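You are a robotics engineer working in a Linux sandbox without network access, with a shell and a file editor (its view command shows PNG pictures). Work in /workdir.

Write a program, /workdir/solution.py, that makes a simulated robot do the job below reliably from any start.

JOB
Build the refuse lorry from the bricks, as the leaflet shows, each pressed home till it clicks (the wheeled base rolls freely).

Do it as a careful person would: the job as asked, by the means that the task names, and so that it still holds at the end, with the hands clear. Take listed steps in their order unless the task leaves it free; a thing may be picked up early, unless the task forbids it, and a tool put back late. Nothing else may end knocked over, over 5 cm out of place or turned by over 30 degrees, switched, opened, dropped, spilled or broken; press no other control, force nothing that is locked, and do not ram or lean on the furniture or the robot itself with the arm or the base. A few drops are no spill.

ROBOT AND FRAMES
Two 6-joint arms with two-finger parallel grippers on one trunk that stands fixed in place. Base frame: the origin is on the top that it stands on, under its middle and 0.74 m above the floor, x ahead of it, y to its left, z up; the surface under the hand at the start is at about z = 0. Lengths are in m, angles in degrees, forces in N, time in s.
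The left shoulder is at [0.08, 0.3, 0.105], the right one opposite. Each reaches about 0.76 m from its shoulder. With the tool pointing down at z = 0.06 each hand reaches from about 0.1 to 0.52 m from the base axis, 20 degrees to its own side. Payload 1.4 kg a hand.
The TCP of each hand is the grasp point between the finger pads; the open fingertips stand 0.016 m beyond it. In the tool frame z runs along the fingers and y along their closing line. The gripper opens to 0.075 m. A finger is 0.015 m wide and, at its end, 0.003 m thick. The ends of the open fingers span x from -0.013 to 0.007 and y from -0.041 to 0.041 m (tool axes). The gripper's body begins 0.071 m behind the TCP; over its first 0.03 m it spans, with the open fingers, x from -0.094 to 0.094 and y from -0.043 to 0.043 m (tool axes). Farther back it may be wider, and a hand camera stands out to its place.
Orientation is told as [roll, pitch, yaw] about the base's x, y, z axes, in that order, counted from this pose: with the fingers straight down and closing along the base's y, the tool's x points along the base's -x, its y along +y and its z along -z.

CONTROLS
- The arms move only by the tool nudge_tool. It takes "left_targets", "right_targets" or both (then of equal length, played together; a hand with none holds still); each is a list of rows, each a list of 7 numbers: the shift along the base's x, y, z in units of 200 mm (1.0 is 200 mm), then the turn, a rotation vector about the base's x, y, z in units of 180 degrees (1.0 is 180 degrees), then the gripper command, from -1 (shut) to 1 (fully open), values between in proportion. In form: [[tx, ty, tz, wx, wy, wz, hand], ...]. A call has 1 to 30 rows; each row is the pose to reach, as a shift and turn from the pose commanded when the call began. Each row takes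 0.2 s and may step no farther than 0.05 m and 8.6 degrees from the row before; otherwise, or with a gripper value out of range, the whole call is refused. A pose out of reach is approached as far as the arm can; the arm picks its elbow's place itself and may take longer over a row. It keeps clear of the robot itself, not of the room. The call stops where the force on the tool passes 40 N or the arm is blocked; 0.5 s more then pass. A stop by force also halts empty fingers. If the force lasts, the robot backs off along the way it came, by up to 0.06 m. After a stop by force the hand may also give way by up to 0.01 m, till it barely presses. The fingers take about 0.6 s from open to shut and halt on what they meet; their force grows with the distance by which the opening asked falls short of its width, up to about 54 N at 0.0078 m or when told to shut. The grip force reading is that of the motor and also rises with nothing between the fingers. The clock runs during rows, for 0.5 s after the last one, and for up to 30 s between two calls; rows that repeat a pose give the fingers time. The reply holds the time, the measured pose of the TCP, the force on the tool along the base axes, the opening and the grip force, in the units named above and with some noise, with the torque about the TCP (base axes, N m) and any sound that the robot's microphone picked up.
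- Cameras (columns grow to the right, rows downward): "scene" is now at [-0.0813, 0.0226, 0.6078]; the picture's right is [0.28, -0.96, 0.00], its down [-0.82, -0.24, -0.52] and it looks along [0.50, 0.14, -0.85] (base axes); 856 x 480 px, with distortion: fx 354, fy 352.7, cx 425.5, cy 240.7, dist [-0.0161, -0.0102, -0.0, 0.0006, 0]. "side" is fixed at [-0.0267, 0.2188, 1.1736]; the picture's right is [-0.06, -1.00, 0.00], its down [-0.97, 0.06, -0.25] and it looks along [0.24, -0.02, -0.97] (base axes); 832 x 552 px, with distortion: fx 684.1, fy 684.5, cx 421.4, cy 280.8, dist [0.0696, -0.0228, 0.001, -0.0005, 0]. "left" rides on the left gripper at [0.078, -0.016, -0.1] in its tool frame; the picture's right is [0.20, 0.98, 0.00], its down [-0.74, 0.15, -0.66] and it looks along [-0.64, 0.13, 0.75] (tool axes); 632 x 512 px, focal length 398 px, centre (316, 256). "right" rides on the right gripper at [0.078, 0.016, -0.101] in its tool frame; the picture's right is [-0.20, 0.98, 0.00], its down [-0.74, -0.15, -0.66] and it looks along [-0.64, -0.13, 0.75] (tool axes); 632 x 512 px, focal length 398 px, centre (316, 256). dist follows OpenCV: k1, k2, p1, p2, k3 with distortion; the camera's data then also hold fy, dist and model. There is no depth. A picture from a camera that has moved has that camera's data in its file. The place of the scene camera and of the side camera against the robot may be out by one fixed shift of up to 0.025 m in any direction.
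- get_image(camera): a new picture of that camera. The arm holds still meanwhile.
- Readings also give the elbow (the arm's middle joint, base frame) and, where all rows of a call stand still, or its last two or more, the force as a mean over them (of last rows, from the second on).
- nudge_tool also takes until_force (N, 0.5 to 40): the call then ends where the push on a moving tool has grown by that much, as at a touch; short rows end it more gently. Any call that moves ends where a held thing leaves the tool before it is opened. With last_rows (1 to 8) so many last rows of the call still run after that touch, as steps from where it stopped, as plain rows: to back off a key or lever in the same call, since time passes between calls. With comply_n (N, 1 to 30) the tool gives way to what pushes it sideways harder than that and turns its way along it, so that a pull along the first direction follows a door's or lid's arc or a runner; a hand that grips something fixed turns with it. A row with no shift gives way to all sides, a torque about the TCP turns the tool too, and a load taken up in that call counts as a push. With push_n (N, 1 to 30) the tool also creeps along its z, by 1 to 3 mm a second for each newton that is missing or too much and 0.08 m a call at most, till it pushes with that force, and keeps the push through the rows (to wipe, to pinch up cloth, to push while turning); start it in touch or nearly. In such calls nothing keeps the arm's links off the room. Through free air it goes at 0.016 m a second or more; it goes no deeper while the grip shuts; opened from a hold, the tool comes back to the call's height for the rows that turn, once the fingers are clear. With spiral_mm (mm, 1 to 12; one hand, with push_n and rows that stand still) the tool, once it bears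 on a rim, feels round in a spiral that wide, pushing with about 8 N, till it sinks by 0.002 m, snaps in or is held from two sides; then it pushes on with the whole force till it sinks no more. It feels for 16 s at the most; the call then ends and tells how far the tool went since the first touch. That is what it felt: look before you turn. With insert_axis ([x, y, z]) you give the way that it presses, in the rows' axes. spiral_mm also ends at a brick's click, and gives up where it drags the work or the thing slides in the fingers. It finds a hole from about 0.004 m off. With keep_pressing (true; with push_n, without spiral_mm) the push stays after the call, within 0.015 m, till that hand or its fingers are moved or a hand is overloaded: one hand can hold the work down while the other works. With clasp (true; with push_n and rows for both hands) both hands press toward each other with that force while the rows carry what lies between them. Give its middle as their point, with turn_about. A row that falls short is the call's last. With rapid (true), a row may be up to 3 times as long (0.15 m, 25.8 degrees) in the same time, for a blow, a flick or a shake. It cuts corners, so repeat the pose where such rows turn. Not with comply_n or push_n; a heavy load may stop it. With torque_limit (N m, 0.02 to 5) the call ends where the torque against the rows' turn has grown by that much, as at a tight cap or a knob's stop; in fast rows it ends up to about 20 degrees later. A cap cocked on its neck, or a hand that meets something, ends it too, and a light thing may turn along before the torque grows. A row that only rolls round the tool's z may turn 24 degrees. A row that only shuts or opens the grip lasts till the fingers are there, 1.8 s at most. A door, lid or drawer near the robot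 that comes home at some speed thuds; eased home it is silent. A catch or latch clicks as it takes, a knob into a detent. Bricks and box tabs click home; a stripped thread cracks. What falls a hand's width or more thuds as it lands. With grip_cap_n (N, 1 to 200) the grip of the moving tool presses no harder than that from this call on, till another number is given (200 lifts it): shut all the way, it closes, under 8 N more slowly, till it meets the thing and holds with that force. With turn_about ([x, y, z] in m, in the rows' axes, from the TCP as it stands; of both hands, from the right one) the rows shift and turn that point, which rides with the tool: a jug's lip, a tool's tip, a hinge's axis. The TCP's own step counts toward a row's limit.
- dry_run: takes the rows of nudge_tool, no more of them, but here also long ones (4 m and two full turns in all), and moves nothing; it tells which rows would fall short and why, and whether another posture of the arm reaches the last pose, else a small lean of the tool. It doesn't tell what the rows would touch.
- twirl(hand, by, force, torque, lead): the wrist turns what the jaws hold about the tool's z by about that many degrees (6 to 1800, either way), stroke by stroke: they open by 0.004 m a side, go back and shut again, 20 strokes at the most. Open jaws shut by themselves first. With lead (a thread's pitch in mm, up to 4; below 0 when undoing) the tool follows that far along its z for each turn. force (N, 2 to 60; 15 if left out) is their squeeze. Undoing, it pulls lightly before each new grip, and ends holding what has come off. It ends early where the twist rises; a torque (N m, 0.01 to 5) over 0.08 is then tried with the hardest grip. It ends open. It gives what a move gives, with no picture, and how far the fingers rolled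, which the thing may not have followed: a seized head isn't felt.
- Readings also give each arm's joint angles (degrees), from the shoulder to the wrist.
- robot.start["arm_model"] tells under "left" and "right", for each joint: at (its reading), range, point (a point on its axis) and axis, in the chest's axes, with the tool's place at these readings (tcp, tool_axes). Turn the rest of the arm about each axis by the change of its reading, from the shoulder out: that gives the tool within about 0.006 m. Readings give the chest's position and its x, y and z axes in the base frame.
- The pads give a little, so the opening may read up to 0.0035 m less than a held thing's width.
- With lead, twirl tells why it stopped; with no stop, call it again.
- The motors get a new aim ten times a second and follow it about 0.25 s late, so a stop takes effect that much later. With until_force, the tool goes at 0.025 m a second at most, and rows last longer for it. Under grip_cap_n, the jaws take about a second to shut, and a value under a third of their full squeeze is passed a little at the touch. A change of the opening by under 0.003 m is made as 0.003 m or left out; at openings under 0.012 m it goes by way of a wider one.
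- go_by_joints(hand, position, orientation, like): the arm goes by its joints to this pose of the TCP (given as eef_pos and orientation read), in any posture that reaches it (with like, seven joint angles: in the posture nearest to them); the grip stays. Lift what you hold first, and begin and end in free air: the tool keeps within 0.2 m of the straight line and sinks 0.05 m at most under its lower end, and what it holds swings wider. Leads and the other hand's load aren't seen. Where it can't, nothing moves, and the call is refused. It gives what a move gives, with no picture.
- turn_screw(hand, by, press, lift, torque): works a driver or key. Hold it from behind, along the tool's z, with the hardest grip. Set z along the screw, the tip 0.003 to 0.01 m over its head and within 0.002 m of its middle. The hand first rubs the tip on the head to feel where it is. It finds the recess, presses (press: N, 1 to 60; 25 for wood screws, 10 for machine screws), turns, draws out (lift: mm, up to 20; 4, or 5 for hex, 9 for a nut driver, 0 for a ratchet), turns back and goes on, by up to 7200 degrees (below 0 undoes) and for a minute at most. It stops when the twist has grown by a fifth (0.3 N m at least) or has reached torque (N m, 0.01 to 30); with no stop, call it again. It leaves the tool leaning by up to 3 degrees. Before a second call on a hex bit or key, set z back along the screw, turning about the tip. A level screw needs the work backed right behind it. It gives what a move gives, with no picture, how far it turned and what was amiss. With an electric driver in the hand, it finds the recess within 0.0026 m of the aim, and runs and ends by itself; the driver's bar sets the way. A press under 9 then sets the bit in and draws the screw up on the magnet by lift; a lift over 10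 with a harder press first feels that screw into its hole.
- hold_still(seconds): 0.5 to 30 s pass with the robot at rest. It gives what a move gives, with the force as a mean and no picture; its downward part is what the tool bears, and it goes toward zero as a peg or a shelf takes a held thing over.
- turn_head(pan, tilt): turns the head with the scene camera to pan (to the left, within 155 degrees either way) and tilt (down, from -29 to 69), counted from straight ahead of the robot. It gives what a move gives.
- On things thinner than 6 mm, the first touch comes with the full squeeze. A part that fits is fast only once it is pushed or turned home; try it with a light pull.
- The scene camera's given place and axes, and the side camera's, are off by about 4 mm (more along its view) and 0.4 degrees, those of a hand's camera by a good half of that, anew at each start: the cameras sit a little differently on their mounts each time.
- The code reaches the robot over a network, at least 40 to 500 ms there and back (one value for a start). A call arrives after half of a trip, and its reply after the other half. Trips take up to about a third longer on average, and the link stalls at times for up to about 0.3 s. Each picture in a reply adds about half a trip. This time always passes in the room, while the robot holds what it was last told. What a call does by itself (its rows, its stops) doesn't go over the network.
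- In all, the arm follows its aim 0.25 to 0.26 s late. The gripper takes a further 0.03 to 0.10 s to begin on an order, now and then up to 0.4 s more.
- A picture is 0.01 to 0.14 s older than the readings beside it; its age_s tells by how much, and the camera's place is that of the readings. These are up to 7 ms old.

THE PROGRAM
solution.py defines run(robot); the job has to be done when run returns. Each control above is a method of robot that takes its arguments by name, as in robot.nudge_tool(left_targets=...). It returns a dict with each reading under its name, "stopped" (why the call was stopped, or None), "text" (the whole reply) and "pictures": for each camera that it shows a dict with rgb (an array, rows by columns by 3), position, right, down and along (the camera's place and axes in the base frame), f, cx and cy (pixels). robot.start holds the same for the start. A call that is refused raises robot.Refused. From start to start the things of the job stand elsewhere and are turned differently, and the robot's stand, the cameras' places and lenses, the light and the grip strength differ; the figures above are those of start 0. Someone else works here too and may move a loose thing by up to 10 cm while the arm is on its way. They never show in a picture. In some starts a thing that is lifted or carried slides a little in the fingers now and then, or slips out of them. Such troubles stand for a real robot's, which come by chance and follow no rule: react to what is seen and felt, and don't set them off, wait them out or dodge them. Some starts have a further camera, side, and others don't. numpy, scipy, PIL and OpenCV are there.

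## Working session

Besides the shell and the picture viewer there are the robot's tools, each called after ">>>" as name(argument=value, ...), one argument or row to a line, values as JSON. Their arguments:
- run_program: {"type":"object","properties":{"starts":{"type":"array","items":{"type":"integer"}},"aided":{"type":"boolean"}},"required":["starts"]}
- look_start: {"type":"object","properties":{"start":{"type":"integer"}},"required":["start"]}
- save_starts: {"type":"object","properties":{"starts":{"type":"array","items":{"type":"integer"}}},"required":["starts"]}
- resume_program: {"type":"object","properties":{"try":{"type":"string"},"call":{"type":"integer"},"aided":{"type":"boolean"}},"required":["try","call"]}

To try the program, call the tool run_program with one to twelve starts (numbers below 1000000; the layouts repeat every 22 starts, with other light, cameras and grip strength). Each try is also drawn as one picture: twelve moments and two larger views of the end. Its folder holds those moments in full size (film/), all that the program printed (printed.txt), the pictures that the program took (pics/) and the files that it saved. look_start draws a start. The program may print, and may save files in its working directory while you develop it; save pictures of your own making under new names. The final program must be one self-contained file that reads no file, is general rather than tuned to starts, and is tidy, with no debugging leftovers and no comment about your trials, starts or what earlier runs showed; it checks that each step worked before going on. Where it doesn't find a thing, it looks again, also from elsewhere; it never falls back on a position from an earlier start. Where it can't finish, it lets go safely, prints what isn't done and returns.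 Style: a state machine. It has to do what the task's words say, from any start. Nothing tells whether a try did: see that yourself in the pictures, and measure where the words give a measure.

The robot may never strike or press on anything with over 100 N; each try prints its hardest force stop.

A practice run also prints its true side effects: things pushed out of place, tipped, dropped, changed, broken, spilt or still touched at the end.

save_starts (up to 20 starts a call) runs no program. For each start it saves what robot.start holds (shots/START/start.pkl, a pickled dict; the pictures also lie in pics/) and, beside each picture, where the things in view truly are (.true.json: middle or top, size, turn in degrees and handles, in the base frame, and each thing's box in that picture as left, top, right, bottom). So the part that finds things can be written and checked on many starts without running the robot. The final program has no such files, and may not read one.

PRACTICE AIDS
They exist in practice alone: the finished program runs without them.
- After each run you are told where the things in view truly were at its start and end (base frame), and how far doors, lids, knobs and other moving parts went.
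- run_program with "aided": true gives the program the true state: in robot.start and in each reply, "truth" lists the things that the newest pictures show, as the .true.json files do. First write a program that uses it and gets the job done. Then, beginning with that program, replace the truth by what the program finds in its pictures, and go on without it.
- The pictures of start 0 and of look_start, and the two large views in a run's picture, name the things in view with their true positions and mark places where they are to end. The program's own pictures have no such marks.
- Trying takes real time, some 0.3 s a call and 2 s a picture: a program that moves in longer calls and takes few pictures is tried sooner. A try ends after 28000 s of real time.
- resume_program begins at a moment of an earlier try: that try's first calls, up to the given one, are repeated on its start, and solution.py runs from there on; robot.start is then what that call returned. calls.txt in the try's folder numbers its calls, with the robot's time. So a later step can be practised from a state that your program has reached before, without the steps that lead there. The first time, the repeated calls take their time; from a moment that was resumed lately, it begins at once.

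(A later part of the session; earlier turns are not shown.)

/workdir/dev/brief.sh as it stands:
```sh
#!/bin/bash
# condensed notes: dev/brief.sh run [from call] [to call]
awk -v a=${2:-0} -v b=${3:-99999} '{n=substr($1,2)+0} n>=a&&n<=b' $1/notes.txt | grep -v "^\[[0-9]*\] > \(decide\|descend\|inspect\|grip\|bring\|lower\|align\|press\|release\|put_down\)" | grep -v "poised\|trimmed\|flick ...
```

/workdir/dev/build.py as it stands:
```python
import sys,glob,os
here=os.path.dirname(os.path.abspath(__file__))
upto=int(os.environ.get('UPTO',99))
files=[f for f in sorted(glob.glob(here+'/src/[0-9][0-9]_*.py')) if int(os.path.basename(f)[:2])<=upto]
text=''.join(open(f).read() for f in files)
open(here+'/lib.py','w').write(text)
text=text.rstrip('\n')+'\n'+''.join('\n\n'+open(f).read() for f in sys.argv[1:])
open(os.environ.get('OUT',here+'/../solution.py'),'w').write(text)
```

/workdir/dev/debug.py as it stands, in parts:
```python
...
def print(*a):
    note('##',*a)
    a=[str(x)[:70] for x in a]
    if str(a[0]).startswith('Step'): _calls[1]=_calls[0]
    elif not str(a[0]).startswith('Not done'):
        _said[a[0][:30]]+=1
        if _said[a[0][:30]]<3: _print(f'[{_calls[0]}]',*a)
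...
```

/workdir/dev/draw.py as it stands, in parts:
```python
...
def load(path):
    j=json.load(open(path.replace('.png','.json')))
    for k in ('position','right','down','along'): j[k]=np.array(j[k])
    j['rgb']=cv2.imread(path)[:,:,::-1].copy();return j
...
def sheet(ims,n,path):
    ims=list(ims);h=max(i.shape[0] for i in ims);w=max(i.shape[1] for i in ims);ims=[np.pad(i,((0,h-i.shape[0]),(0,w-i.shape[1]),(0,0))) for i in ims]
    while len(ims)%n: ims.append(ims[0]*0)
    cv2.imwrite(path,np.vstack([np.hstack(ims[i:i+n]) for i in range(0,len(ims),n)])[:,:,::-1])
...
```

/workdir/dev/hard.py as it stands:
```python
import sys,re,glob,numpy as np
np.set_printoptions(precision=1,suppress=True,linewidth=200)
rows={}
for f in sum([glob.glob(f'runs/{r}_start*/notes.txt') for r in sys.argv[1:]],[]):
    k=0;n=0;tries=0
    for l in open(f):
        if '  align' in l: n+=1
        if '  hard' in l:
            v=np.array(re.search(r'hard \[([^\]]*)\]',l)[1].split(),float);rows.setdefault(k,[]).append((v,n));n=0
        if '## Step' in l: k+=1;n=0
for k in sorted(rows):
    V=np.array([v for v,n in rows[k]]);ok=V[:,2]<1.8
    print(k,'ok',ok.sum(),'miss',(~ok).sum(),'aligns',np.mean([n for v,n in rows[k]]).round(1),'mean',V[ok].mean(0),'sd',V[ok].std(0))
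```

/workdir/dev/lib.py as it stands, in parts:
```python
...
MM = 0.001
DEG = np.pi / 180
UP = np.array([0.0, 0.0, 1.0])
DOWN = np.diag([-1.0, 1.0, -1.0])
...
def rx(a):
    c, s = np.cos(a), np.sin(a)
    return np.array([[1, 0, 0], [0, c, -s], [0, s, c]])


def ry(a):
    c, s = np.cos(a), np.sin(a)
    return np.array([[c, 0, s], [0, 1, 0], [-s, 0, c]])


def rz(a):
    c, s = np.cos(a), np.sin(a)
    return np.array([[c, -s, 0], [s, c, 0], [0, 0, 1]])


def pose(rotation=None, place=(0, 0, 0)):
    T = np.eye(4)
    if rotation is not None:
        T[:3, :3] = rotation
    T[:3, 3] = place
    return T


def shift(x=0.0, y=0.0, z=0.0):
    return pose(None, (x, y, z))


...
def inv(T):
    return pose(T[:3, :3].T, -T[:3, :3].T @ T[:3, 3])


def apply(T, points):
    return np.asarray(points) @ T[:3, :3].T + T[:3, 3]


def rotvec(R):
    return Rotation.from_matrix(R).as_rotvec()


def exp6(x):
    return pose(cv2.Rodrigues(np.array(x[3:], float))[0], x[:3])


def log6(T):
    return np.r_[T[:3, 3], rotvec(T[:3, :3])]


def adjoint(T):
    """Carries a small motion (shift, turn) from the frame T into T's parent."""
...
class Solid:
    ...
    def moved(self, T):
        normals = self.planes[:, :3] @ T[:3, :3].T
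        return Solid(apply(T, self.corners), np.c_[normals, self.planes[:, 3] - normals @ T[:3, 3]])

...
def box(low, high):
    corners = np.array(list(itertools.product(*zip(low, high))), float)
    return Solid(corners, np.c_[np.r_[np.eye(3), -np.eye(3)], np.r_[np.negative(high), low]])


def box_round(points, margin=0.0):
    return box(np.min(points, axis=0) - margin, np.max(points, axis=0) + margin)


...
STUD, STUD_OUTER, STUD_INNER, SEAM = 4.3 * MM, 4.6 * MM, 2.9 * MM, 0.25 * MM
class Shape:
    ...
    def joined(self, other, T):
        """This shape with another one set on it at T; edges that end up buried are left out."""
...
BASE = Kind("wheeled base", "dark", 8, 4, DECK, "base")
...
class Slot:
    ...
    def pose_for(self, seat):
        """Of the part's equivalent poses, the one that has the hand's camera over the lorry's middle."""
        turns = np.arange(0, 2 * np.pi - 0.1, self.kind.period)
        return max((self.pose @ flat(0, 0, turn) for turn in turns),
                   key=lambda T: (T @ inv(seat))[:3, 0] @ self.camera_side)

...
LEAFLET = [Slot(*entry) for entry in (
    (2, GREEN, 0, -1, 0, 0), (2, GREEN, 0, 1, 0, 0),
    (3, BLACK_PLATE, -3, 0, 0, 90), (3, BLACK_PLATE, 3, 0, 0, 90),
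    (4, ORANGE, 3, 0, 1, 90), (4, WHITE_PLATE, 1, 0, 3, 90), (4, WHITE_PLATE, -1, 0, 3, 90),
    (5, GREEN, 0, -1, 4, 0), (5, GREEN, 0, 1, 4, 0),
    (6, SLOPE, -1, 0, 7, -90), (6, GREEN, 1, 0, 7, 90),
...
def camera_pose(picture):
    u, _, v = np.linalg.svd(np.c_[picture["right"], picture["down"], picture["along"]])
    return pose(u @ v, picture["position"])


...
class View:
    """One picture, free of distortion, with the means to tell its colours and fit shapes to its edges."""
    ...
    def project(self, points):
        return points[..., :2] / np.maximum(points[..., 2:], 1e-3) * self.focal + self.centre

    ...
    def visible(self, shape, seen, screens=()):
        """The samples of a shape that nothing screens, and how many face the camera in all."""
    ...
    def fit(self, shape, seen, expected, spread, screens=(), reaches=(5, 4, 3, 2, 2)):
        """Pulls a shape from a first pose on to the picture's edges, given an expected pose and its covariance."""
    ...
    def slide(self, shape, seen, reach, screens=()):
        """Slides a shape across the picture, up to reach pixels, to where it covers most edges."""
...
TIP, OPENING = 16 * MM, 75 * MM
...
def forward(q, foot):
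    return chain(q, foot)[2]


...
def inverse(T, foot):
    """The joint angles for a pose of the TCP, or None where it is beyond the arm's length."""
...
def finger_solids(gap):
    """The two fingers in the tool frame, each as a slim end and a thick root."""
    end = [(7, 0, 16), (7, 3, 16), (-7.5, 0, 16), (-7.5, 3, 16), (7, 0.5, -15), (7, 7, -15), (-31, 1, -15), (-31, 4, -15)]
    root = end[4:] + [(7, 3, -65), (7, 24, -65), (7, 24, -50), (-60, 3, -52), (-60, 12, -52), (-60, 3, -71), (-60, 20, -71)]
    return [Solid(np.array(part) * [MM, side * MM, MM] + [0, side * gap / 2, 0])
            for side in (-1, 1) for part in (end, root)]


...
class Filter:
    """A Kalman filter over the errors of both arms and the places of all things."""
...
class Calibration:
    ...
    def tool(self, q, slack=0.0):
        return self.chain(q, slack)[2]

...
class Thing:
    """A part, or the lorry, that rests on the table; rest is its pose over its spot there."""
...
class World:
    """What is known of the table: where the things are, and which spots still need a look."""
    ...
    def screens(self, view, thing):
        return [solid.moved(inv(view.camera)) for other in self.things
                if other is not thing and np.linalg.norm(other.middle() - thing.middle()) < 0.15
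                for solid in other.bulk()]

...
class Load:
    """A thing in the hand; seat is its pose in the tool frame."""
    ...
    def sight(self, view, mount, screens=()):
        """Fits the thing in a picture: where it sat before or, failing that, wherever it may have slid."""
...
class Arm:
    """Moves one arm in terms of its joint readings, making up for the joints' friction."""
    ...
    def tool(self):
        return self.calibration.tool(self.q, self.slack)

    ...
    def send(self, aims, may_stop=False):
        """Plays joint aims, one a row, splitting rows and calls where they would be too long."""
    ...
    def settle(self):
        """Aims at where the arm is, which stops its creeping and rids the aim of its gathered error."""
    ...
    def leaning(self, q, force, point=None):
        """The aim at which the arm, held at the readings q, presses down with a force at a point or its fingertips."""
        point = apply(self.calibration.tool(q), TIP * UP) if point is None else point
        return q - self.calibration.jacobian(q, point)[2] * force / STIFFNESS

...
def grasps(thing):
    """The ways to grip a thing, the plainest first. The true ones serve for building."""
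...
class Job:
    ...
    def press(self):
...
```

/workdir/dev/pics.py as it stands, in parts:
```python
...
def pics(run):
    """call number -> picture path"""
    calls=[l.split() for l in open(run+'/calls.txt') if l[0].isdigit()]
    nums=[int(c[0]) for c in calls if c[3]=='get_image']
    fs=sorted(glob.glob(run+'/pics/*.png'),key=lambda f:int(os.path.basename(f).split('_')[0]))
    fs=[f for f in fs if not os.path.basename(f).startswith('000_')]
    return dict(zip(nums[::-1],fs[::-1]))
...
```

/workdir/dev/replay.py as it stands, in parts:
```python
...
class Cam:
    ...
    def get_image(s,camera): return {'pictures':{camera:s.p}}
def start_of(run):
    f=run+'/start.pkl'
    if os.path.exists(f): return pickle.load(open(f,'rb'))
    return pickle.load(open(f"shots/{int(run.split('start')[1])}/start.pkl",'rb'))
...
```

```bash
cd /workdir; cat > /tmp/m.py <<'EOF'
import sys;sys.path.insert(0,'dev');from replay import *
from scipy.optimize import least_squares
np.set_printoptions(precision=2,suppress=True,linewidth=200)
L=pickle.load(open('runs/031_start17/pairs.pkl','rb'));D=[];foot=np.array([.06,.3,.1049])
for r,p in L[::2]:
    roll,pitch,yaw=np.array(r['left_orientation'])*DEG
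    T=pose(rz(yaw)@ry(pitch)@rx(roll)@DOWN,r['left_eef_pos']);C=camera_pose(p['pictures']['left']);j=np.array(r['left_joint angles'])
    q=np.array([-j[0],j[1],j[3]-90,j[4]-90,j[5]-90,j[6]])*DEG
    D.append((T,C,forward(q,foot)));print((inverse(T,foot)-q)/DEG,(T-D[-1][2])[:3,3]/MM)
M0=inv(D[0][0])@D[0][1]
for name,mask in (('M',[0]*6),('M+shift',[1,1,1,0,0,0]),('M+E',[1]*6)):
    f=lambda x:np.array([log6(inv(exp6(x[:6]*mask)@T@M0@exp6(x[6:]))@C)/([MM]*3+[DEG]*3) for T,C,_ in D])
    s=least_squares(lambda x:(f(x)*[1,1,1,2,2,2]).ravel(),np.zeros(12));print(name,s.x/([MM]*3+[DEG]*3+[MM]*3+[DEG]*3));print(f(s.x).std(0))
print(f(s.x))
EOF
python3 /tmp/m.py
```

```text
[ 0.01  0.   -0.04  0.03 -0.01 -0.11] [0.03 0.09 0.15]
[-0.04 -0.04  0.   -0.06 -0.03  0.04] [ 0.15 -0.28  0.24]
[-0.06 -0.07 -0.03  0.1   0.09  0.11] [-0.45 -0.05  0.33]
[ 0.   -0.    0.   -0.    0.01 -0.02] [0.   0.03 0.01]
[ 0.02  0.02 -0.07 -0.06  0.05 -0.04] [0.26 0.13 0.53]
[ 0.01 -0.04  0.02 -0.03  0.01 -0.01] [-0.02  0.13  0.18]
[-0.09  0.01  0.01 -0.02  0.06 -0.01] [ 0.17 -0.41 -0.11]
[ 0.02 -0.02 -0.06  0.03 -0.05  0.07] [-0.12 -0.08  0.23]
[-0.03  0.    0.   -0.    0.07  0.04] [ 0.01  0.02 -0.02]
M [    0.    2448.52 -1038.59    99.81    44.15    66.06     0.35    -0.51    -0.17     0.      -0.08    -0.01]
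[0.4  0.43 0.37 0.03 0.05 0.05]
M+shift [   0.69    0.47    0.     -3.13  -91.26 -216.86    0.07   -0.58   -0.62    0.     -0.08   -0.01]
[0.16 0.1  0.17 0.03 0.05 0.05]
M+E [ 0.28  0.56  0.25  0.    0.06 -0.01  0.04 -0.54 -0.67 -0.03 -0.07 -0.01]
[0.16 0.08 0.17 0.02 0.03 0.03]
[[-0.39  0.09  0.17 -0.03  0.07 -0.  ]
 [ 0.15 -0.13 -0.13  0.01 -0.01  0.03]
 [ 0.15 -0.06  0.2   0.01 -0.02  0.02]
 [ 0.11 -0.1  -0.03  0.    0.02 -0.04]
 [ 0.03  0.02 -0.35 -0.   -0.04 -0.04]
 [-0.1   0.09  0.07  0.04  0.01  0.02]
 [ 0.1  -0.01  0.17 -0.02 -0.01 -0.02]
 [-0.02  0.08 -0.06  0.   -0.    0.05]
 [-0.03  0.03 -0.03 -0.01 -0.02 -0.02]]
```

```bash
cd /workdir
cat > dev/resumed.py <<'EOF'
import pickle
np.set_printoptions(precision=2,suppress=True,linewidth=200,legacy='1.25')
def note(*a): pass
def show(T): return np.r_[T[:3,3]/MM,rotvec(T[:3,:3])/DEG].round(1)
def resumed_arm(robot,side,grip=-1):
    r=robot.hold_still(seconds=0.5);p=robot.get_image(camera=side)
    class Rb:
        start=dict(r,pictures=p['pictures'],arm_model={side:{'point':[[0.06,0.3 if side=='left' else -0.3,0]]}})
        def __getattr__(s,n): return getattr(robot,n)
    a=Arm(Rb(),side,World());a.grip=grip;a.world.estimate.mean[:]=0
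    return a
EOF
cat > /tmp/x1.py <<'EOF'
def run(robot):
    a=resumed_arm(robot,'left');a.settle();T0=a.tool();q0=a.q
    q=a.q+[0,1.1*DEG,0,0,0,0];point=apply(T0,TIP*UP)
    for f in (0,4,8,14,20,26,31,35):
        a.send([a.leaning(q,f,point)]*3,may_stop=True);robot.get_image(camera='left');robot.get_image(camera='scene')
        d=show(inv(T0)@a.tool());print(f,d,a.force)
        if d[2]>12: break
    a.send([q,q0,q0-[0,2*DEG,0,0,0,0]]);robot.get_image(camera='left');robot.get_image(camera='scene')
EOF
python3 dev/build.py dev/resumed.py /tmp/x1.py
```

```text
(no output)
```

>>> resume_program(
  try="030_start11",
  call=892,
)

```text
start 11: the program ran to its end; ended at 1424 s after 27 calls; force stops 0; side effects: lorry is still touched; picture: runs/032_start11/film.png
truly, at the start (base frame, m): dark grey wheeled base middle [0.356, 0.227, 0.018], turned -73.0 degrees; green two-by-four brick middle [0.485, 0.253, 0.012], turned -133.0 degrees; green two-by-four brick middle [0.401, -0.121, 0.012], turned 71.0 degrees; black two-by-four building plate middle [0.335, 0.057, 0.005], turned -173.0 degrees; black two-by-four building plate middle [0.384, -0.015, 0.005], turned -178.0 degrees; orange two-by-four brick middle [0.477, -0.016, 0.012], turned -140.0 degrees; white two-by-four building plate middle [0.267, 0.678, 0.005], turned -86.0 degrees; white two-by-four building plate middle [0.413, 0.419, 0.005], turned -148.0 degrees; green two-by-four brick middle [0.585, 0.614, 0.012], turned -83.0 degrees; green two-by-four brick middle [0.158, 0.429, 0.012], turned 126.0 degrees; green two-by-four sloped brick middle [0.164, 0.185, 0.012], turned 135.0 degrees; green two-by-four brick middle [0.154, 0.068, 0.012], turned 64.0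 degrees; orange one-by-four brick middle [0.132, 0.646, 0.012], turned 65.0 degrees; orange one-by-four brick middle [0.187, 0.348, 0.012], turned -176.0 degrees; white one-by-four window frame middle [0.437, 0.525, 0.021], turned -83.0 degrees; grey two-by-four building tile middle [0.612, 0.517, 0.003], turned 53.0 degrees
truly, at the end (base frame, m): dark grey wheeled base middle [0.363, 0.288, 0.018], turned -100.0 degrees; green two-by-four brick middle [0.347, 0.291, 0.044], turned 80.0 degrees; green two-by-four brick middle [0.379, 0.285, 0.07], turned -100.0 degrees; black two-by-four building plate middle [0.371, 0.336, 0.038], turned -10.0 degrees; black two-by-four building plate middle [0.355, 0.241, 0.037], turned 170.0 degrees; orange two-by-four brick middle [0.355, 0.241, 0.05], turned -10.0 degrees; white two-by-four building plate middle [0.366, 0.304, 0.057], turned -10.0 degrees; white two-by-four building plate middle [0.361, 0.272, 0.057], turned -10.0 degrees; green two-by-four brick middle [0.362, 0.272, 0.089], turned 170.0 degrees; green two-by-four brick middle [0.348, 0.291, 0.07], turned -100.0 degrees; green two-by-four sloped brick middle [0.367, 0.304, 0.089], turned 80.0 degrees; green two-by-four brick middle [0.379, 0.286, 0.044], turned -100.0 degrees; orange one-by-four brick middle [0.356, 0.249, 0.069], turned 170.0 degrees; orange one-by-four brick middle [0.356, 0.249, 0.089], turned -10.0 degrees; white one-by-four window frame middle [0.354, 0.233, 0.08], turned 170.0 degrees; grey two-by-four building tile middle [0.362, 0.272, 0.101], turned 170.0 degrees
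0 [-0.1 -0.1  1.8  0.3  0.1  0. ] [-1.1  0.3  0.1]
4 [-1.4 -0.5  5.1  1.1 -0.3 -0.1] [-0.9  0.2  3.1]
8 [-2.4 -0.8  5.9  1.2 -0.5 -0. ] [0.2 0.  7.3]
14 [-2.6 -0.7  6.7  1.3 -0.6 -0. ] [-0.5 -0.3 11.2]
20 [-3.7 -0.7  7.5  1.3 -0.7  0.1] [ 0.8 -0.4 18.1]
26 [-3.6 -1.2  9.1  1.5 -0.8 -0. ] [-0.8  0.2 22.2]
31 [-3.6 -1.9 13.3  2.3 -0.7 -0. ] [-0.9  1.5 25.4]
```

```bash
cd /workdir; ls runs/032_start11/pics | head -50 | tr '\n' ' '; python3 - <<'EOF'
import sys;sys.path.insert(0,'dev');from draw import *
fs=sorted(glob.glob('runs/032_start11/pics/*_left.png'))[-9:]
ims=[cv2.resize(cv2.imread(f)[:300,130:500,::-1],None,fx=1.3,fy=1.3) for f in fs]
sheet(ims,3,'dev/t.png')
EOF
```

```text
956_left.json 956_left.png 959_left.json 959_left.png 960_scene.json 960_scene.png 962_left.json 962_left.png 963_scene.json 963_scene.png 965_left.json 965_left.png 966_scene.json 966_scene.png 968_left.json 968_left.png 969_scene.json 969_scene.png 971_left.json 971_left.png 972_scene.json 972_scene.png 974_left.json 974_left.png 975_scene.json 975_scene.png 977_left.json 977_left.png 978_scene.json 978_scene.png 980_left.json 980_left.png 981_scene.json 981_scene.png 
```

View /workdir/dev/t.png

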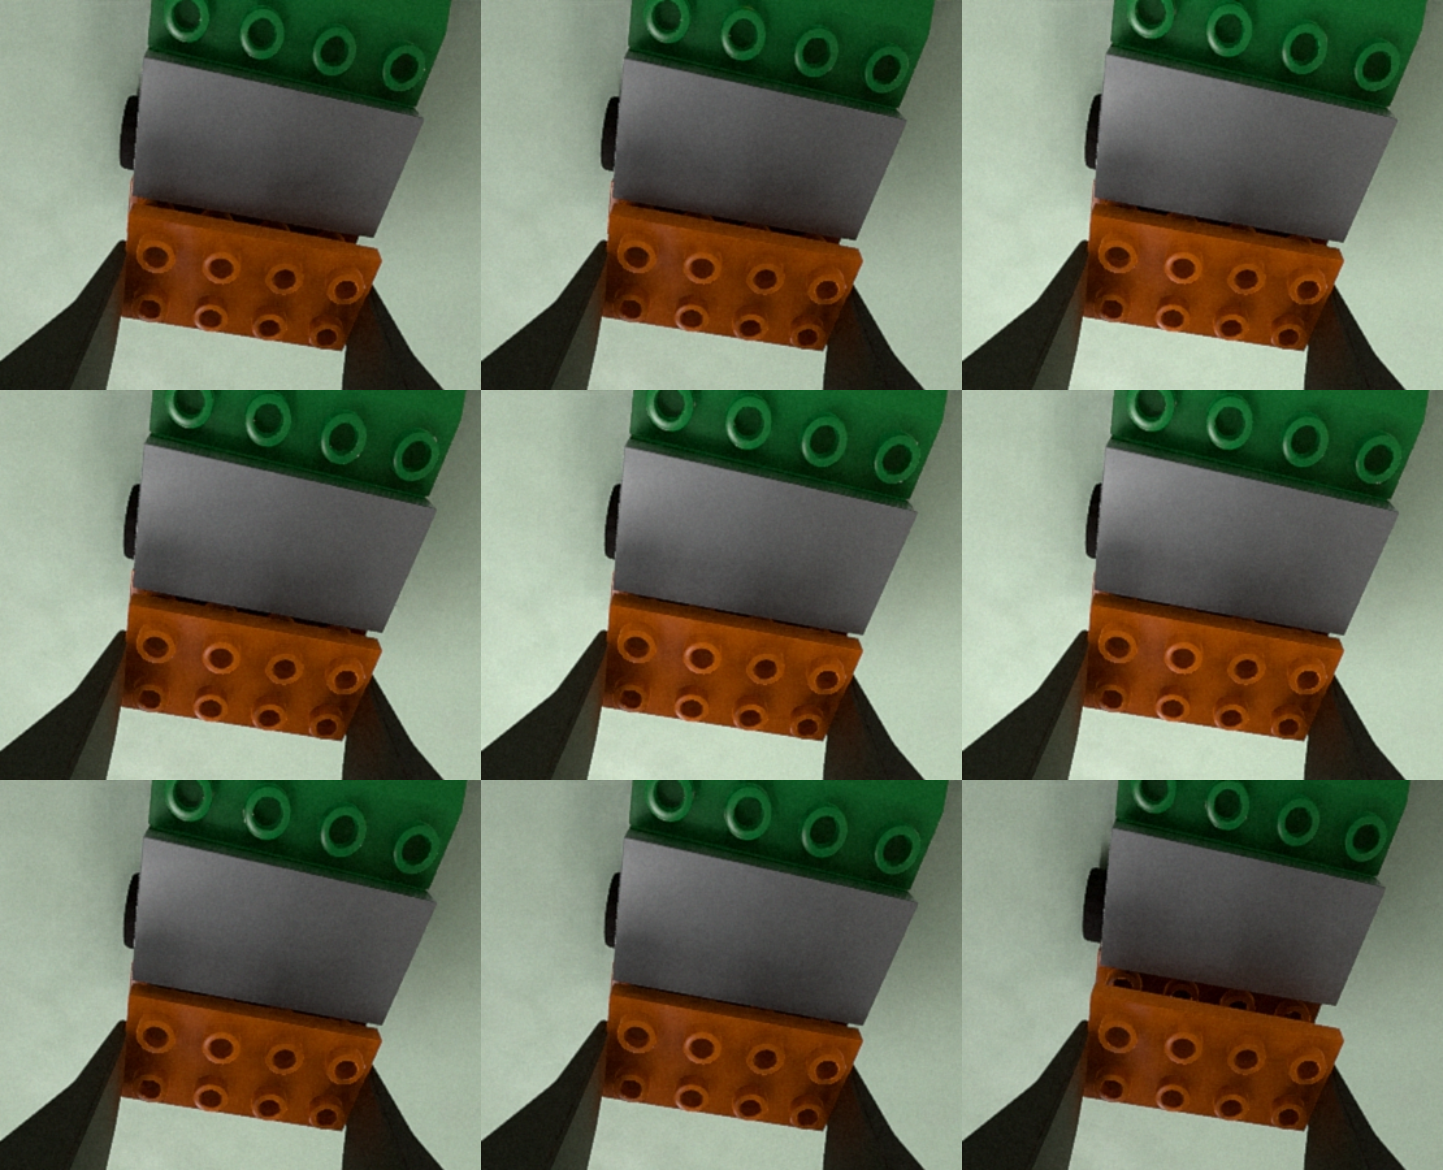

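```bash
cd /workdir; cat dev/draw.py; cat > dev/pair.py <<'EOF'
"""fit held part and lorry in one picture, from nominal guesses"""
import sys,os;sys.path.insert(0,os.path.dirname(__file__));from replay import *
def show(T): return np.r_[T[:3,3]/MM,rotvec(T[:3,:3])/DEG].round(1)
def lorry_shape(k):
    s=BASE.shape
    for slot in LEAFLET[:k]: s=s.joined(slot.kind.shape,slot.pose)
    return s
def mount_of(run,side):
    S=start_of(run);roll,pitch,yaw=np.array(S[side+'_orientation'])*DEG
    return inv(pose(rz(yaw)@ry(pitch)@rx(roll)@DOWN,S[side+'_eef_pos']))@camera_pose(S['pictures'][side])
def pair(f,k,mount,h=8*MM,prev=None,slot=None,shape=None,tilt=0.5):
    slot=slot or LEAFLET[k];v=View(load(f));v.last_row=int(.8*v.height);kind=slot.kind
    v.screens=[s.moved(inv(mount)) for s in finger_solids(kind.length-1.3*MM)]
    th=Thing(Filter(),kind,np.eye(4));g=[g for g in grasps(th) if g.true][0];L=Load(th,inv(g.tool));shape=shape or lorry_shape(k)
    if prev: L=prev[0];seen=prev[1].seen
    else: seen=inv(mount)@L.seat@inv(shift(z=h)@slot.pose_for(L.seat))
    pf=L.sight(v,mount,[s.moved(seen) for s in shape.solids] if prev else [])
    if not prev: seen=pf.seen@inv(shift(z=h)@slot.pose_for(L.seat))
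    v.screens+=[s.moved(pf.seen) for s in kind.shape.solids]
    if kind.shape.studs: v.screens.append(box_round(np.array(kind.shape.studs)-UP*STUD/2,np.array([STUD_OUTER,STUD_OUTER,STUD/2])).moved(pf.seen))
    A=adjoint(inv(slot.pose@np.eye(4)));A=adjoint(slot.pose);sp=A@np.diag(np.square([5*MM]*3+[tilt*DEG,tilt*DEG,2*DEG]))@A.T
    st=v.slide(shape,seen,25)[1];lf=v.fit(shape,st,seen,sp);lf=v.fit(shape,lf.seen,seen,sp)
    goal=slot.pose_for(L.seat);rel=inv(lf.seen)@pf.seen
    return L,lf,pf,v,shape,shift(*-goal[:3,3])@rel@inv(pose(goal[:3,:3]))
def overlay(r,box=(130,0,500,300),s=2):
    L,lf,pf,v,shape,rel=r;im=cv2.resize((255*(v.rgb[box[1]:box[3],box[0]:box[2]]/255.)**.7).astype(np.uint8),None,fx=s,fy=s,interpolation=cv2.INTER_CUBIC)
    scr=v.screens
    for sh,f,c,n in((shape,lf,(255,0,255),99),(L.thing.shape,pf,(0,255,255),4)):
        v.screens=scr[:n];i,_=v.visible(sh,f.seen)
        for p in (v.project(apply(f.seen,sh.points[i]))-box[:2]+.5)*s-.5: cv2.circle(im,tuple(np.round(p*8).astype(int)),7,c,-1,cv2.LINE_AA,3)
    v.screens=scr;return im
EOF
cat > /tmp/m.py <<'EOF'
import sys;sys.path.insert(0,'dev');from pair import *
np.set_printoptions(precision=2,suppress=True,linewidth=200)
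m=mount_of('runs/030_start11','left');r=None;ims=[]
for f in sorted(glob.glob('runs/032_start11/pics/*_left.png'))[-9:]:
    r=pair(f,15,m,prev=r,tilt=2);print(show(r[5]),round(r[1].score,2),round(r[2].score,2),show(r[0].seat));ims.append(overlay(r,(180,0,460,290),2.6))
sheet([ims[0],ims[3]],2,'dev/t.png')
EOF
python3 /tmp/m.py
```

```text
import sys,os;sys.path.insert(0,os.path.dirname(__file__))
from lib import *
import lib,json,glob,pickle
np.set_printoptions(precision=2,suppress=True,linewidth=200)
def load(path):
    j=json.load(open(path.replace('.png','.json')))
    for k in ('position','right','down','along'): j[k]=np.array(j[k])
    j['rgb']=cv2.imread(path)[:,:,::-1].copy();return j
def overlay(v,items,scale=3,box=None,gamma=1.0):
    im=cv2.resize((255*(v.rgb/255.)**gamma).astype(np.uint8),None,fx=scale,fy=scale,interpolation=cv2.INTER_CUBIC);allp=[]
    for shape,seen in items:
        idx,_=v.visible(shape,seen);p=(v.project(apply(seen,shape.points[idx]))+0.5)*scale-0.5;allp.append(p)
        for a in p: cv2.circle(im,(int(round(a[0]*16)),int(round(a[1]*16))),10,(255,0,255),-1,cv2.LINE_AA,4)
    if box is not None and len(np.vstack(allp)):
        c=((np.vstack(allp).min(0)+np.vstack(allp).max(0))/2).astype(int);im=np.pad(im,((box[1],)*2,(box[0],)*2,(0,0)))
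        im=im[c[1]+box[1]//2:c[1]+box[1]//2+box[1],c[0]+box[0]//2:c[0]+box[0]//2+box[0]]
    return im
def sheet(ims,n,path):
    ims=list(ims);h=max(i.shape[0] for i in ims);w=max(i.shape[1] for i in ims);ims=[np.pad(i,((0,h-i.shape[0]),(0,w-i.shape[1]),(0,0))) for i in ims]
    while len(ims)%n: ims.append(ims[0]*0)
    cv2.imwrite(path,np.vstack([np.hstack(ims[i:i+n]) for i in range(0,len(ims),n)])[:,:,::-1])
def show(T): return np.r_[T[:3,3]/MM,rotvec(T[:3,:3])/DEG].round(2)
[ 0.2  0.5  8.6  0.5  1.1 -0.2] 0.74 0.8 [   0.     0.8   15.8 -126.8  126.8   -1.2]
[ 0.3  0.4  7.4  0.3  1.2 -0.2] 0.72 0.82 [   0.     0.8   15.8 -126.8  126.8   -1.2]
[ 1.7 -0.1  4.1 -0.4  1.  -0.2] 0.74 0.82 [   0.     0.8   15.8 -126.7  126.8   -1.2]
[ 1.9 -0.2  3.9 -0.5  1.1 -0.2] 0.73 0.83 [   0.     0.8   15.8 -126.8  126.8   -1.2]
[ 1.4 -0.2  3.7 -0.5  0.6 -0.2] 0.74 0.83 [   0.     0.8   15.8 -126.8  126.8   -1.2]
[ 1.4 -0.2  3.7 -0.5  0.4 -0.3] 0.73 0.83 [   0.     0.8   15.8 -126.8  126.8   -1.2]
[ 1.4 -0.2  3.7 -0.5  0.4 -0.2] 0.73 0.83 [   0.     0.8   15.8 -126.7  126.8   -1.2]
[ 1.4 -0.2  3.6 -0.5  0.2 -0.3] 0.73 0.82 [   0.     0.8   15.8 -126.8  126.8   -1.2]
[ 3.   2.7  7.2  0.8 -0.7  0.1] 0.51 0.76 [  -0.     0.8   15.8 -126.8  126.8   -1.1]
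```

View /workdir/dev/t.png

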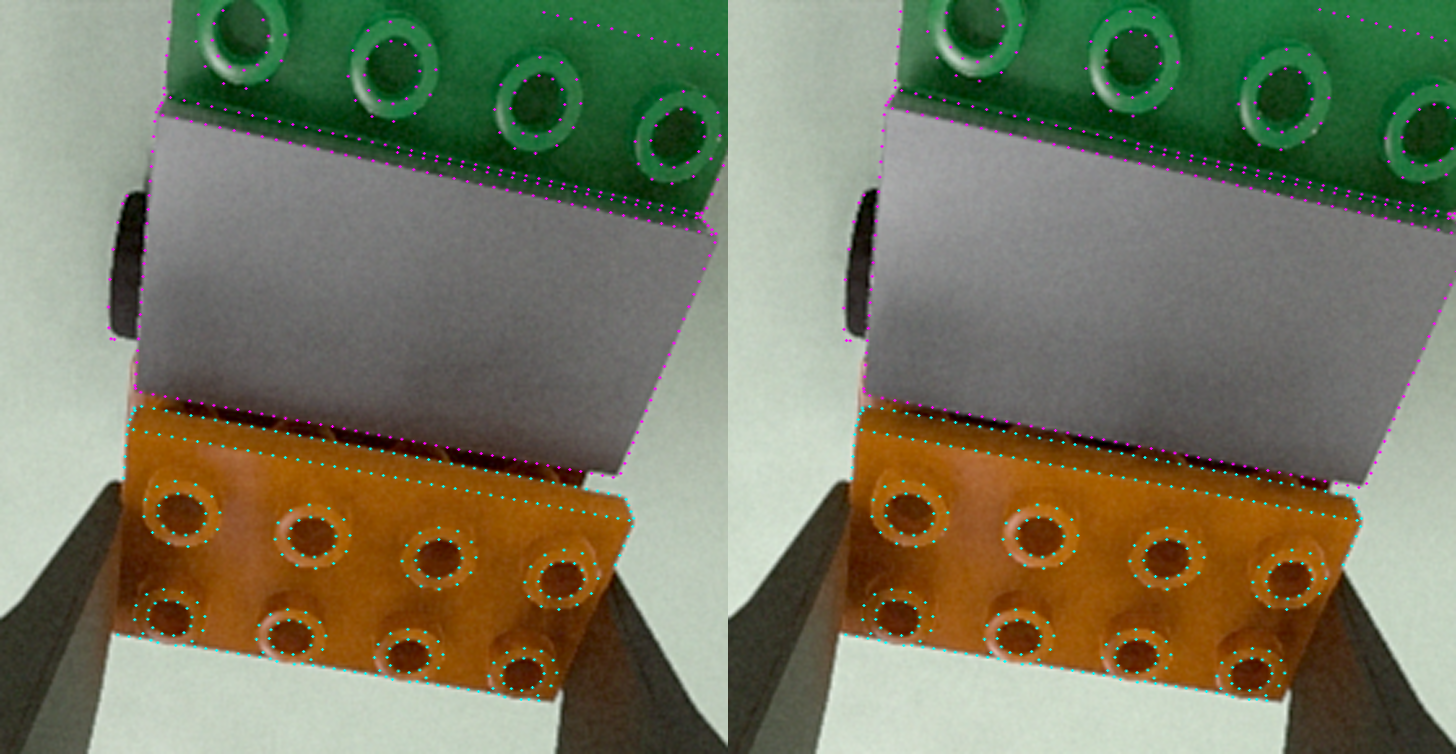

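```bash
cd /workdir
dev/brief.sh runs/030_start21 835 905 | cut -c1-150; dev/brief.sh runs/030_start17 860 962 | cut -c1-150; python3 - <<'EOF'
import sys;sys.path.insert(0,'dev');from pics import *
ims=[]
for run,calls in(('runs/030_start21',(870,902)),('runs/030_start17',(915,960))):
    P=pics(run);N=[n for n in sorted(P) if calls[0]<=n<=calls[1]];print(N)
    for n in ([N[i] for i in (0,1,2,-1)] if '21' in run else [N[i] for i in (0,1,2,3,-7,-6,-2,-1)]):
        im=cv2.imread(P[n])[:380,60:570,::-1].copy();im=cv2.resize((255*(im/255.)**0.8).astype(np.uint8),None,fx=.72,fy=.72,interpolation=cv2.INTER_AREA);cv2.putText(im,str(n),(5,20),0,0.7,(255,0,0),2);ims.append(im)
sheet(ims,4,'dev/t.png')
EOF
```

```text
[835] down [ 0.3  2.1 -0.5 -0.2  0.   0.1] [-0.1  1.6  0.3]
[838] held 0.0307 0.77 [-0.8  0.3 -0.  -0.4  0.3  0.1]
   (10 aligns) [870]   align [ 1.5  -1.12 -0.27] h -0.5 [ 0.5 -0.1] (0.69, 0.76, 0.48)
[872] > start_over 48
   (1 aligns) [879] ## align: the lorry is not where it was (0.27, 0.77, 0.47)
[879] > recover 49
[886] put [ 1.5  0.9  0.9  0.1  0.1 -0.4] [-0.6 -0.3  4.5]
[889] > reach 49 left blue 2x2 brick [  0.17   0.   -68.45] tilt 0 w 0.032 to None
[894] down [ 1.6  0.1  0.3 -0.   0.4 -0. ] [ 0.6 -0.6  2.3]
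[897] held 0.0305 0.79 [ 2.4  0.2 -0.3 -0.1 -1.6  0.2]
[900] ## bring: the lorry is not where it was (0.32, 0.8, 0.75)
[900] > recover 50
[863] down [-0.7 -2.5  1.2  0.5 -0.2 -0.2] [-0.2  0.9  5.9]
[866] held 0.0627 0.8 [ 0.1 -1.5  0.9  0.5 -0.7 -0.3]
   (5 aligns) [880]   align [-0.3  0.1 -0.1] h 4.0 [-0.6  0.8] (0.59, 0.81, 0.9)
[883]   hard [ 0.5 -0.5  4.  -1.8 -0.3  0.4] [-1.2  0.6 32. ] [0.3 0.5 3.4] (0.56, 0.81, 0.77)
   (3 aligns) [891]   align [-0.11  0.07  0.19] h 1.8 [0.1 1.4] (0.56, 0.79, 0.78)
[894]   hard [ 0.3  0.3 -0.2 -2.6  0.5 -0.1] [-1.7  0.8 28.9] [-0.9 -0.1  3.5] (0.56, 0.81, 0.65)
[898]   inspect 0.72 [0.79, 0.25, 0.24] 270 True
[898] ## Step 8: the orange plate is home.
[898] > reach 52 left blue 2x2 brick [0.44 0.42 8.39] tilt 0 w 0.032 to None
[903] down [ 0.7 -0.9 -2.4  0.1 -0.1 -0. ] [-0.1  0.2  1.3]
[906] held 0.0306 0.8 [ 0.1  0.1 -3.5  0.1 -0.4  0. ]
   (3 aligns) [915]   align [-0.23 -0.05 -0.14] h 2.9 [-0.2  0.1] (0.56, 0.74, 0.31)
[918]   hard [ 0.1 -0.1 -1.5 -0.6 -0.2  0.2] [-0.5  0.2 30.5] [0.2 0.  3.8] (0.62, 0.73, 0.24)
[921]   inspect 0.72 [0.87, 0.35, 0.31] 130 False
[921] ## Step 9: the blue 2x2 brick is home.
[921] > reach 53 left blue 2x2 brick [ 0.29  0.15 29.15] tilt 0 w 0.032 to None
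[932] down [-4.6  4.9  2.1 -1.9 -1.7 -0.2] [0.  0.1 1.4]
[935] held 0.0308 0.77 [-6.  -0.4  0.6 -1.9  1.3  0.2]
[937] ## bring: the lorry is not where it was (0.33, 0.81, 0.82)
[937] > recover 54
[943] put [ 1.2  0.6  1.2  0.1  0.2 -0.1] [ 0.4 -0.9  4. ]
[946] > reach 54 left blue 2x2 brick [  0.32   0.12 -33.61] tilt 0 w 0.032 to None
[953] down [ 1.9 -1.2 -0.   0.8  0.1 -0.1] [-0.6  0.   0.9]
[956] held 0.0306 0.75 [ 2.   0.3 -1.   0.8 -0.8  0. ]
[959] ## bring: the lorry is not where it was (0.31, 0.78, 0.81)
[959] > recover 55
[870, 874, 876, 879, 882, 885, 889, 891, 893, 897, 900, 902]
[915, 918, 921, 923, 925, 935, 937, 939, 942, 946, 948, 950, 956, 959]
```

View /workdir/dev/t.png

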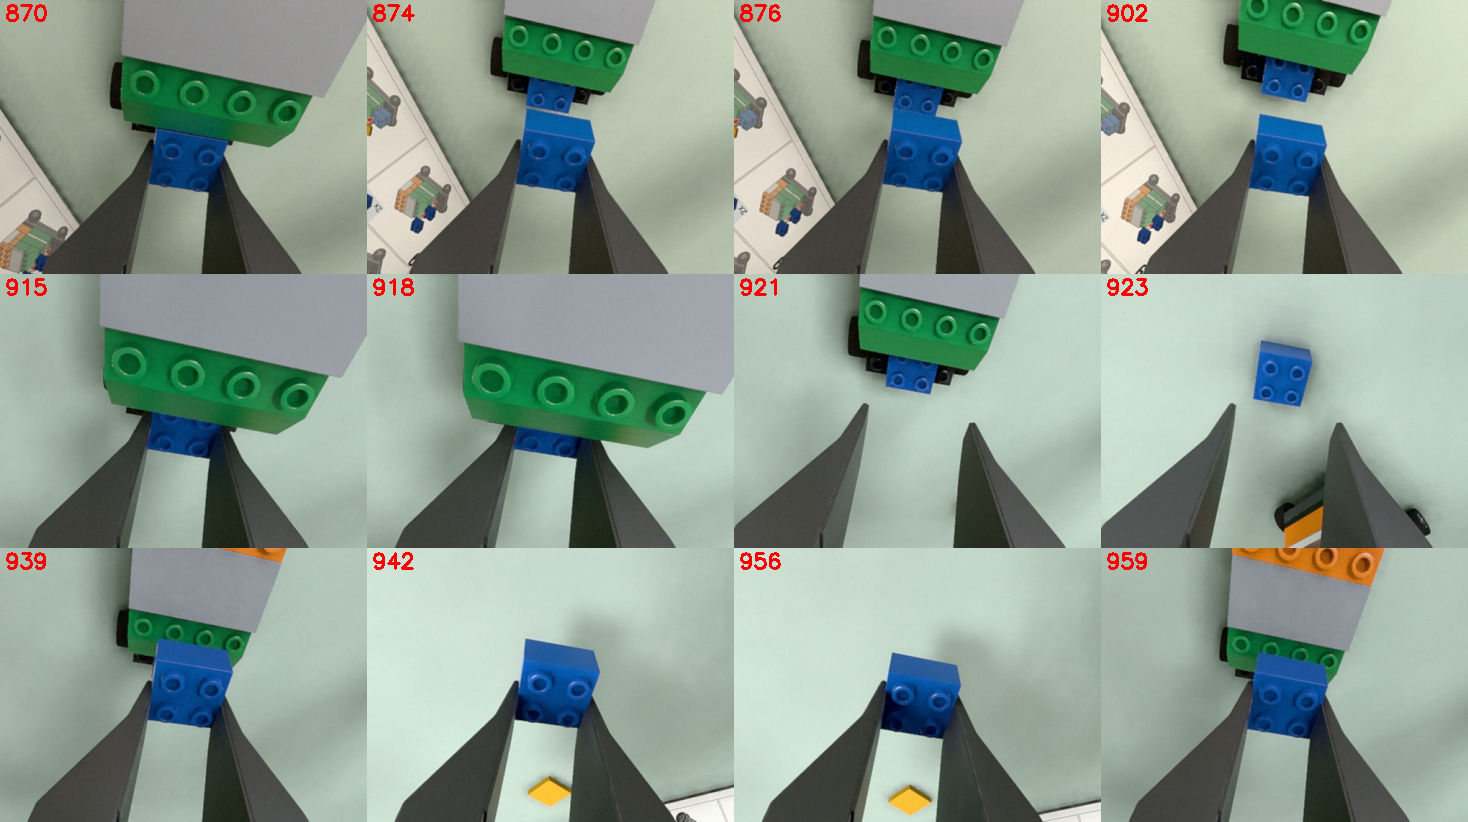

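```bash
cd /workdir; awk '{n=substr($1,2)+0} n>=838&&n<=879' runs/030_start21/notes.txt | grep -v flick | cut -c1-130; awk '{n=substr($1,2)+0} n>=921&&n<=936' runs/030_start17/notes.txt | grep -v flick| cut -c1-130; grep '!!' runs/030_start17/notes.txt | cut -c1-250;  python3 - <<'EOF'
import sys;sys.path.insert(0,'dev');from pics import *
ims=[]
for run,N in(('runs/030_start21',(840,843,874,876,879)),('runs/030_start17',(925,935,937))):
    P=pics(run)
    for n in N:
        n=min(P,key=lambda m:abs(m-n))
        im=cv2.imread(P[n])[:,:,::-1].copy();im=cv2.resize((255*(im/255.)**0.8).astype(np.uint8),None,fx=.6,fy=.6,interpolation=cv2.INTER_AREA);cv2.putText(im,str(n),(5,20),0,0.7,(255,0,0),2);ims.append(im)
sheet(ims,4,'dev/t.png')
EOF
```

```text
[838] held 0.0307 0.77 [-0.8  0.3 -0.  -0.4  0.3  0.1]
[838] > bring 47
[840] > lower 47
[842] > align 47
[843]   align [ 1.41 -1.44 -0.3 ] h -1.1 [ 0.6 -0.2] (0.63, 0.79, 0.47)
[846]   align [ 1.32 -1.4  -0.32] h -1.1 [ 0.6 -0.2] (0.62, 0.77, 0.48)
[849]   align [ 1.37 -1.35 -0.32] h -1.0 [ 0.6 -0.2] (0.65, 0.78, 0.48)
[852]   align [ 1.43 -1.32 -0.31] h -0.9 [ 0.5 -0.2] (0.65, 0.77, 0.48)
[855]   align [ 1.45 -1.29 -0.3 ] h -0.8 [ 0.5 -0.2] (0.66, 0.78, 0.48)
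[858]   align [ 1.48 -1.26 -0.29] h -0.8 [ 0.5 -0.2] (0.66, 0.77, 0.48)
[861]   align [ 1.56 -1.18 -0.26] h -0.6 [ 0.5 -0.2] (0.67, 0.78, 0.48)
[864]   align [ 1.54 -1.15 -0.27] h -0.6 [ 0.5 -0.2] (0.68, 0.76, 0.48)
[867]   align [ 1.53 -1.13 -0.26] h -0.5 [ 0.4 -0.2] (0.68, 0.79, 0.48)
[870]   align [ 1.5  -1.12 -0.27] h -0.5 [ 0.5 -0.1] (0.69, 0.76, 0.48)
[872] > start_over 48
[874] > bring 48
[876] > lower 49
[878] > align 49
[879] ## align: the lorry is not where it was (0.27, 0.77, 0.47)
[879] > recover 49
[921]   inspect 0.72 [0.87, 0.35, 0.31] 130 False
[921] ## Step 9: the blue 2x2 brick is home.
[921] > decide 53
[921] > reach 53 left blue 2x2 brick [ 0.29  0.15 29.15] tilt 0 w 0.032 to None
[923] > descend 53
[925] poised [ 0.5  3.3 -2.  -0.9 -0.1 -0.3]
[931] trimmed [-1.7  5.6 -1.9 -1.6 -1.  -0.3]
[932] down [-4.6  4.9  2.1 -1.9 -1.7 -0.2] [0.  0.1 1.4]
[932] > grip 53
[935] held 0.0308 0.77 [-6.  -0.4  0.6 -1.9  1.3  0.2]
[935] > bring 53
[206] !! nudge_tool ['t: 435.9', "left joints allow a turn about the tool's z of: [120.0, -120.0]", 'heard: click', 'stops so far: 1, the hardest at 40 N', 'stopped in row 18 (left hand): the force on the tool passed its limit at 40 N (the readings a
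```

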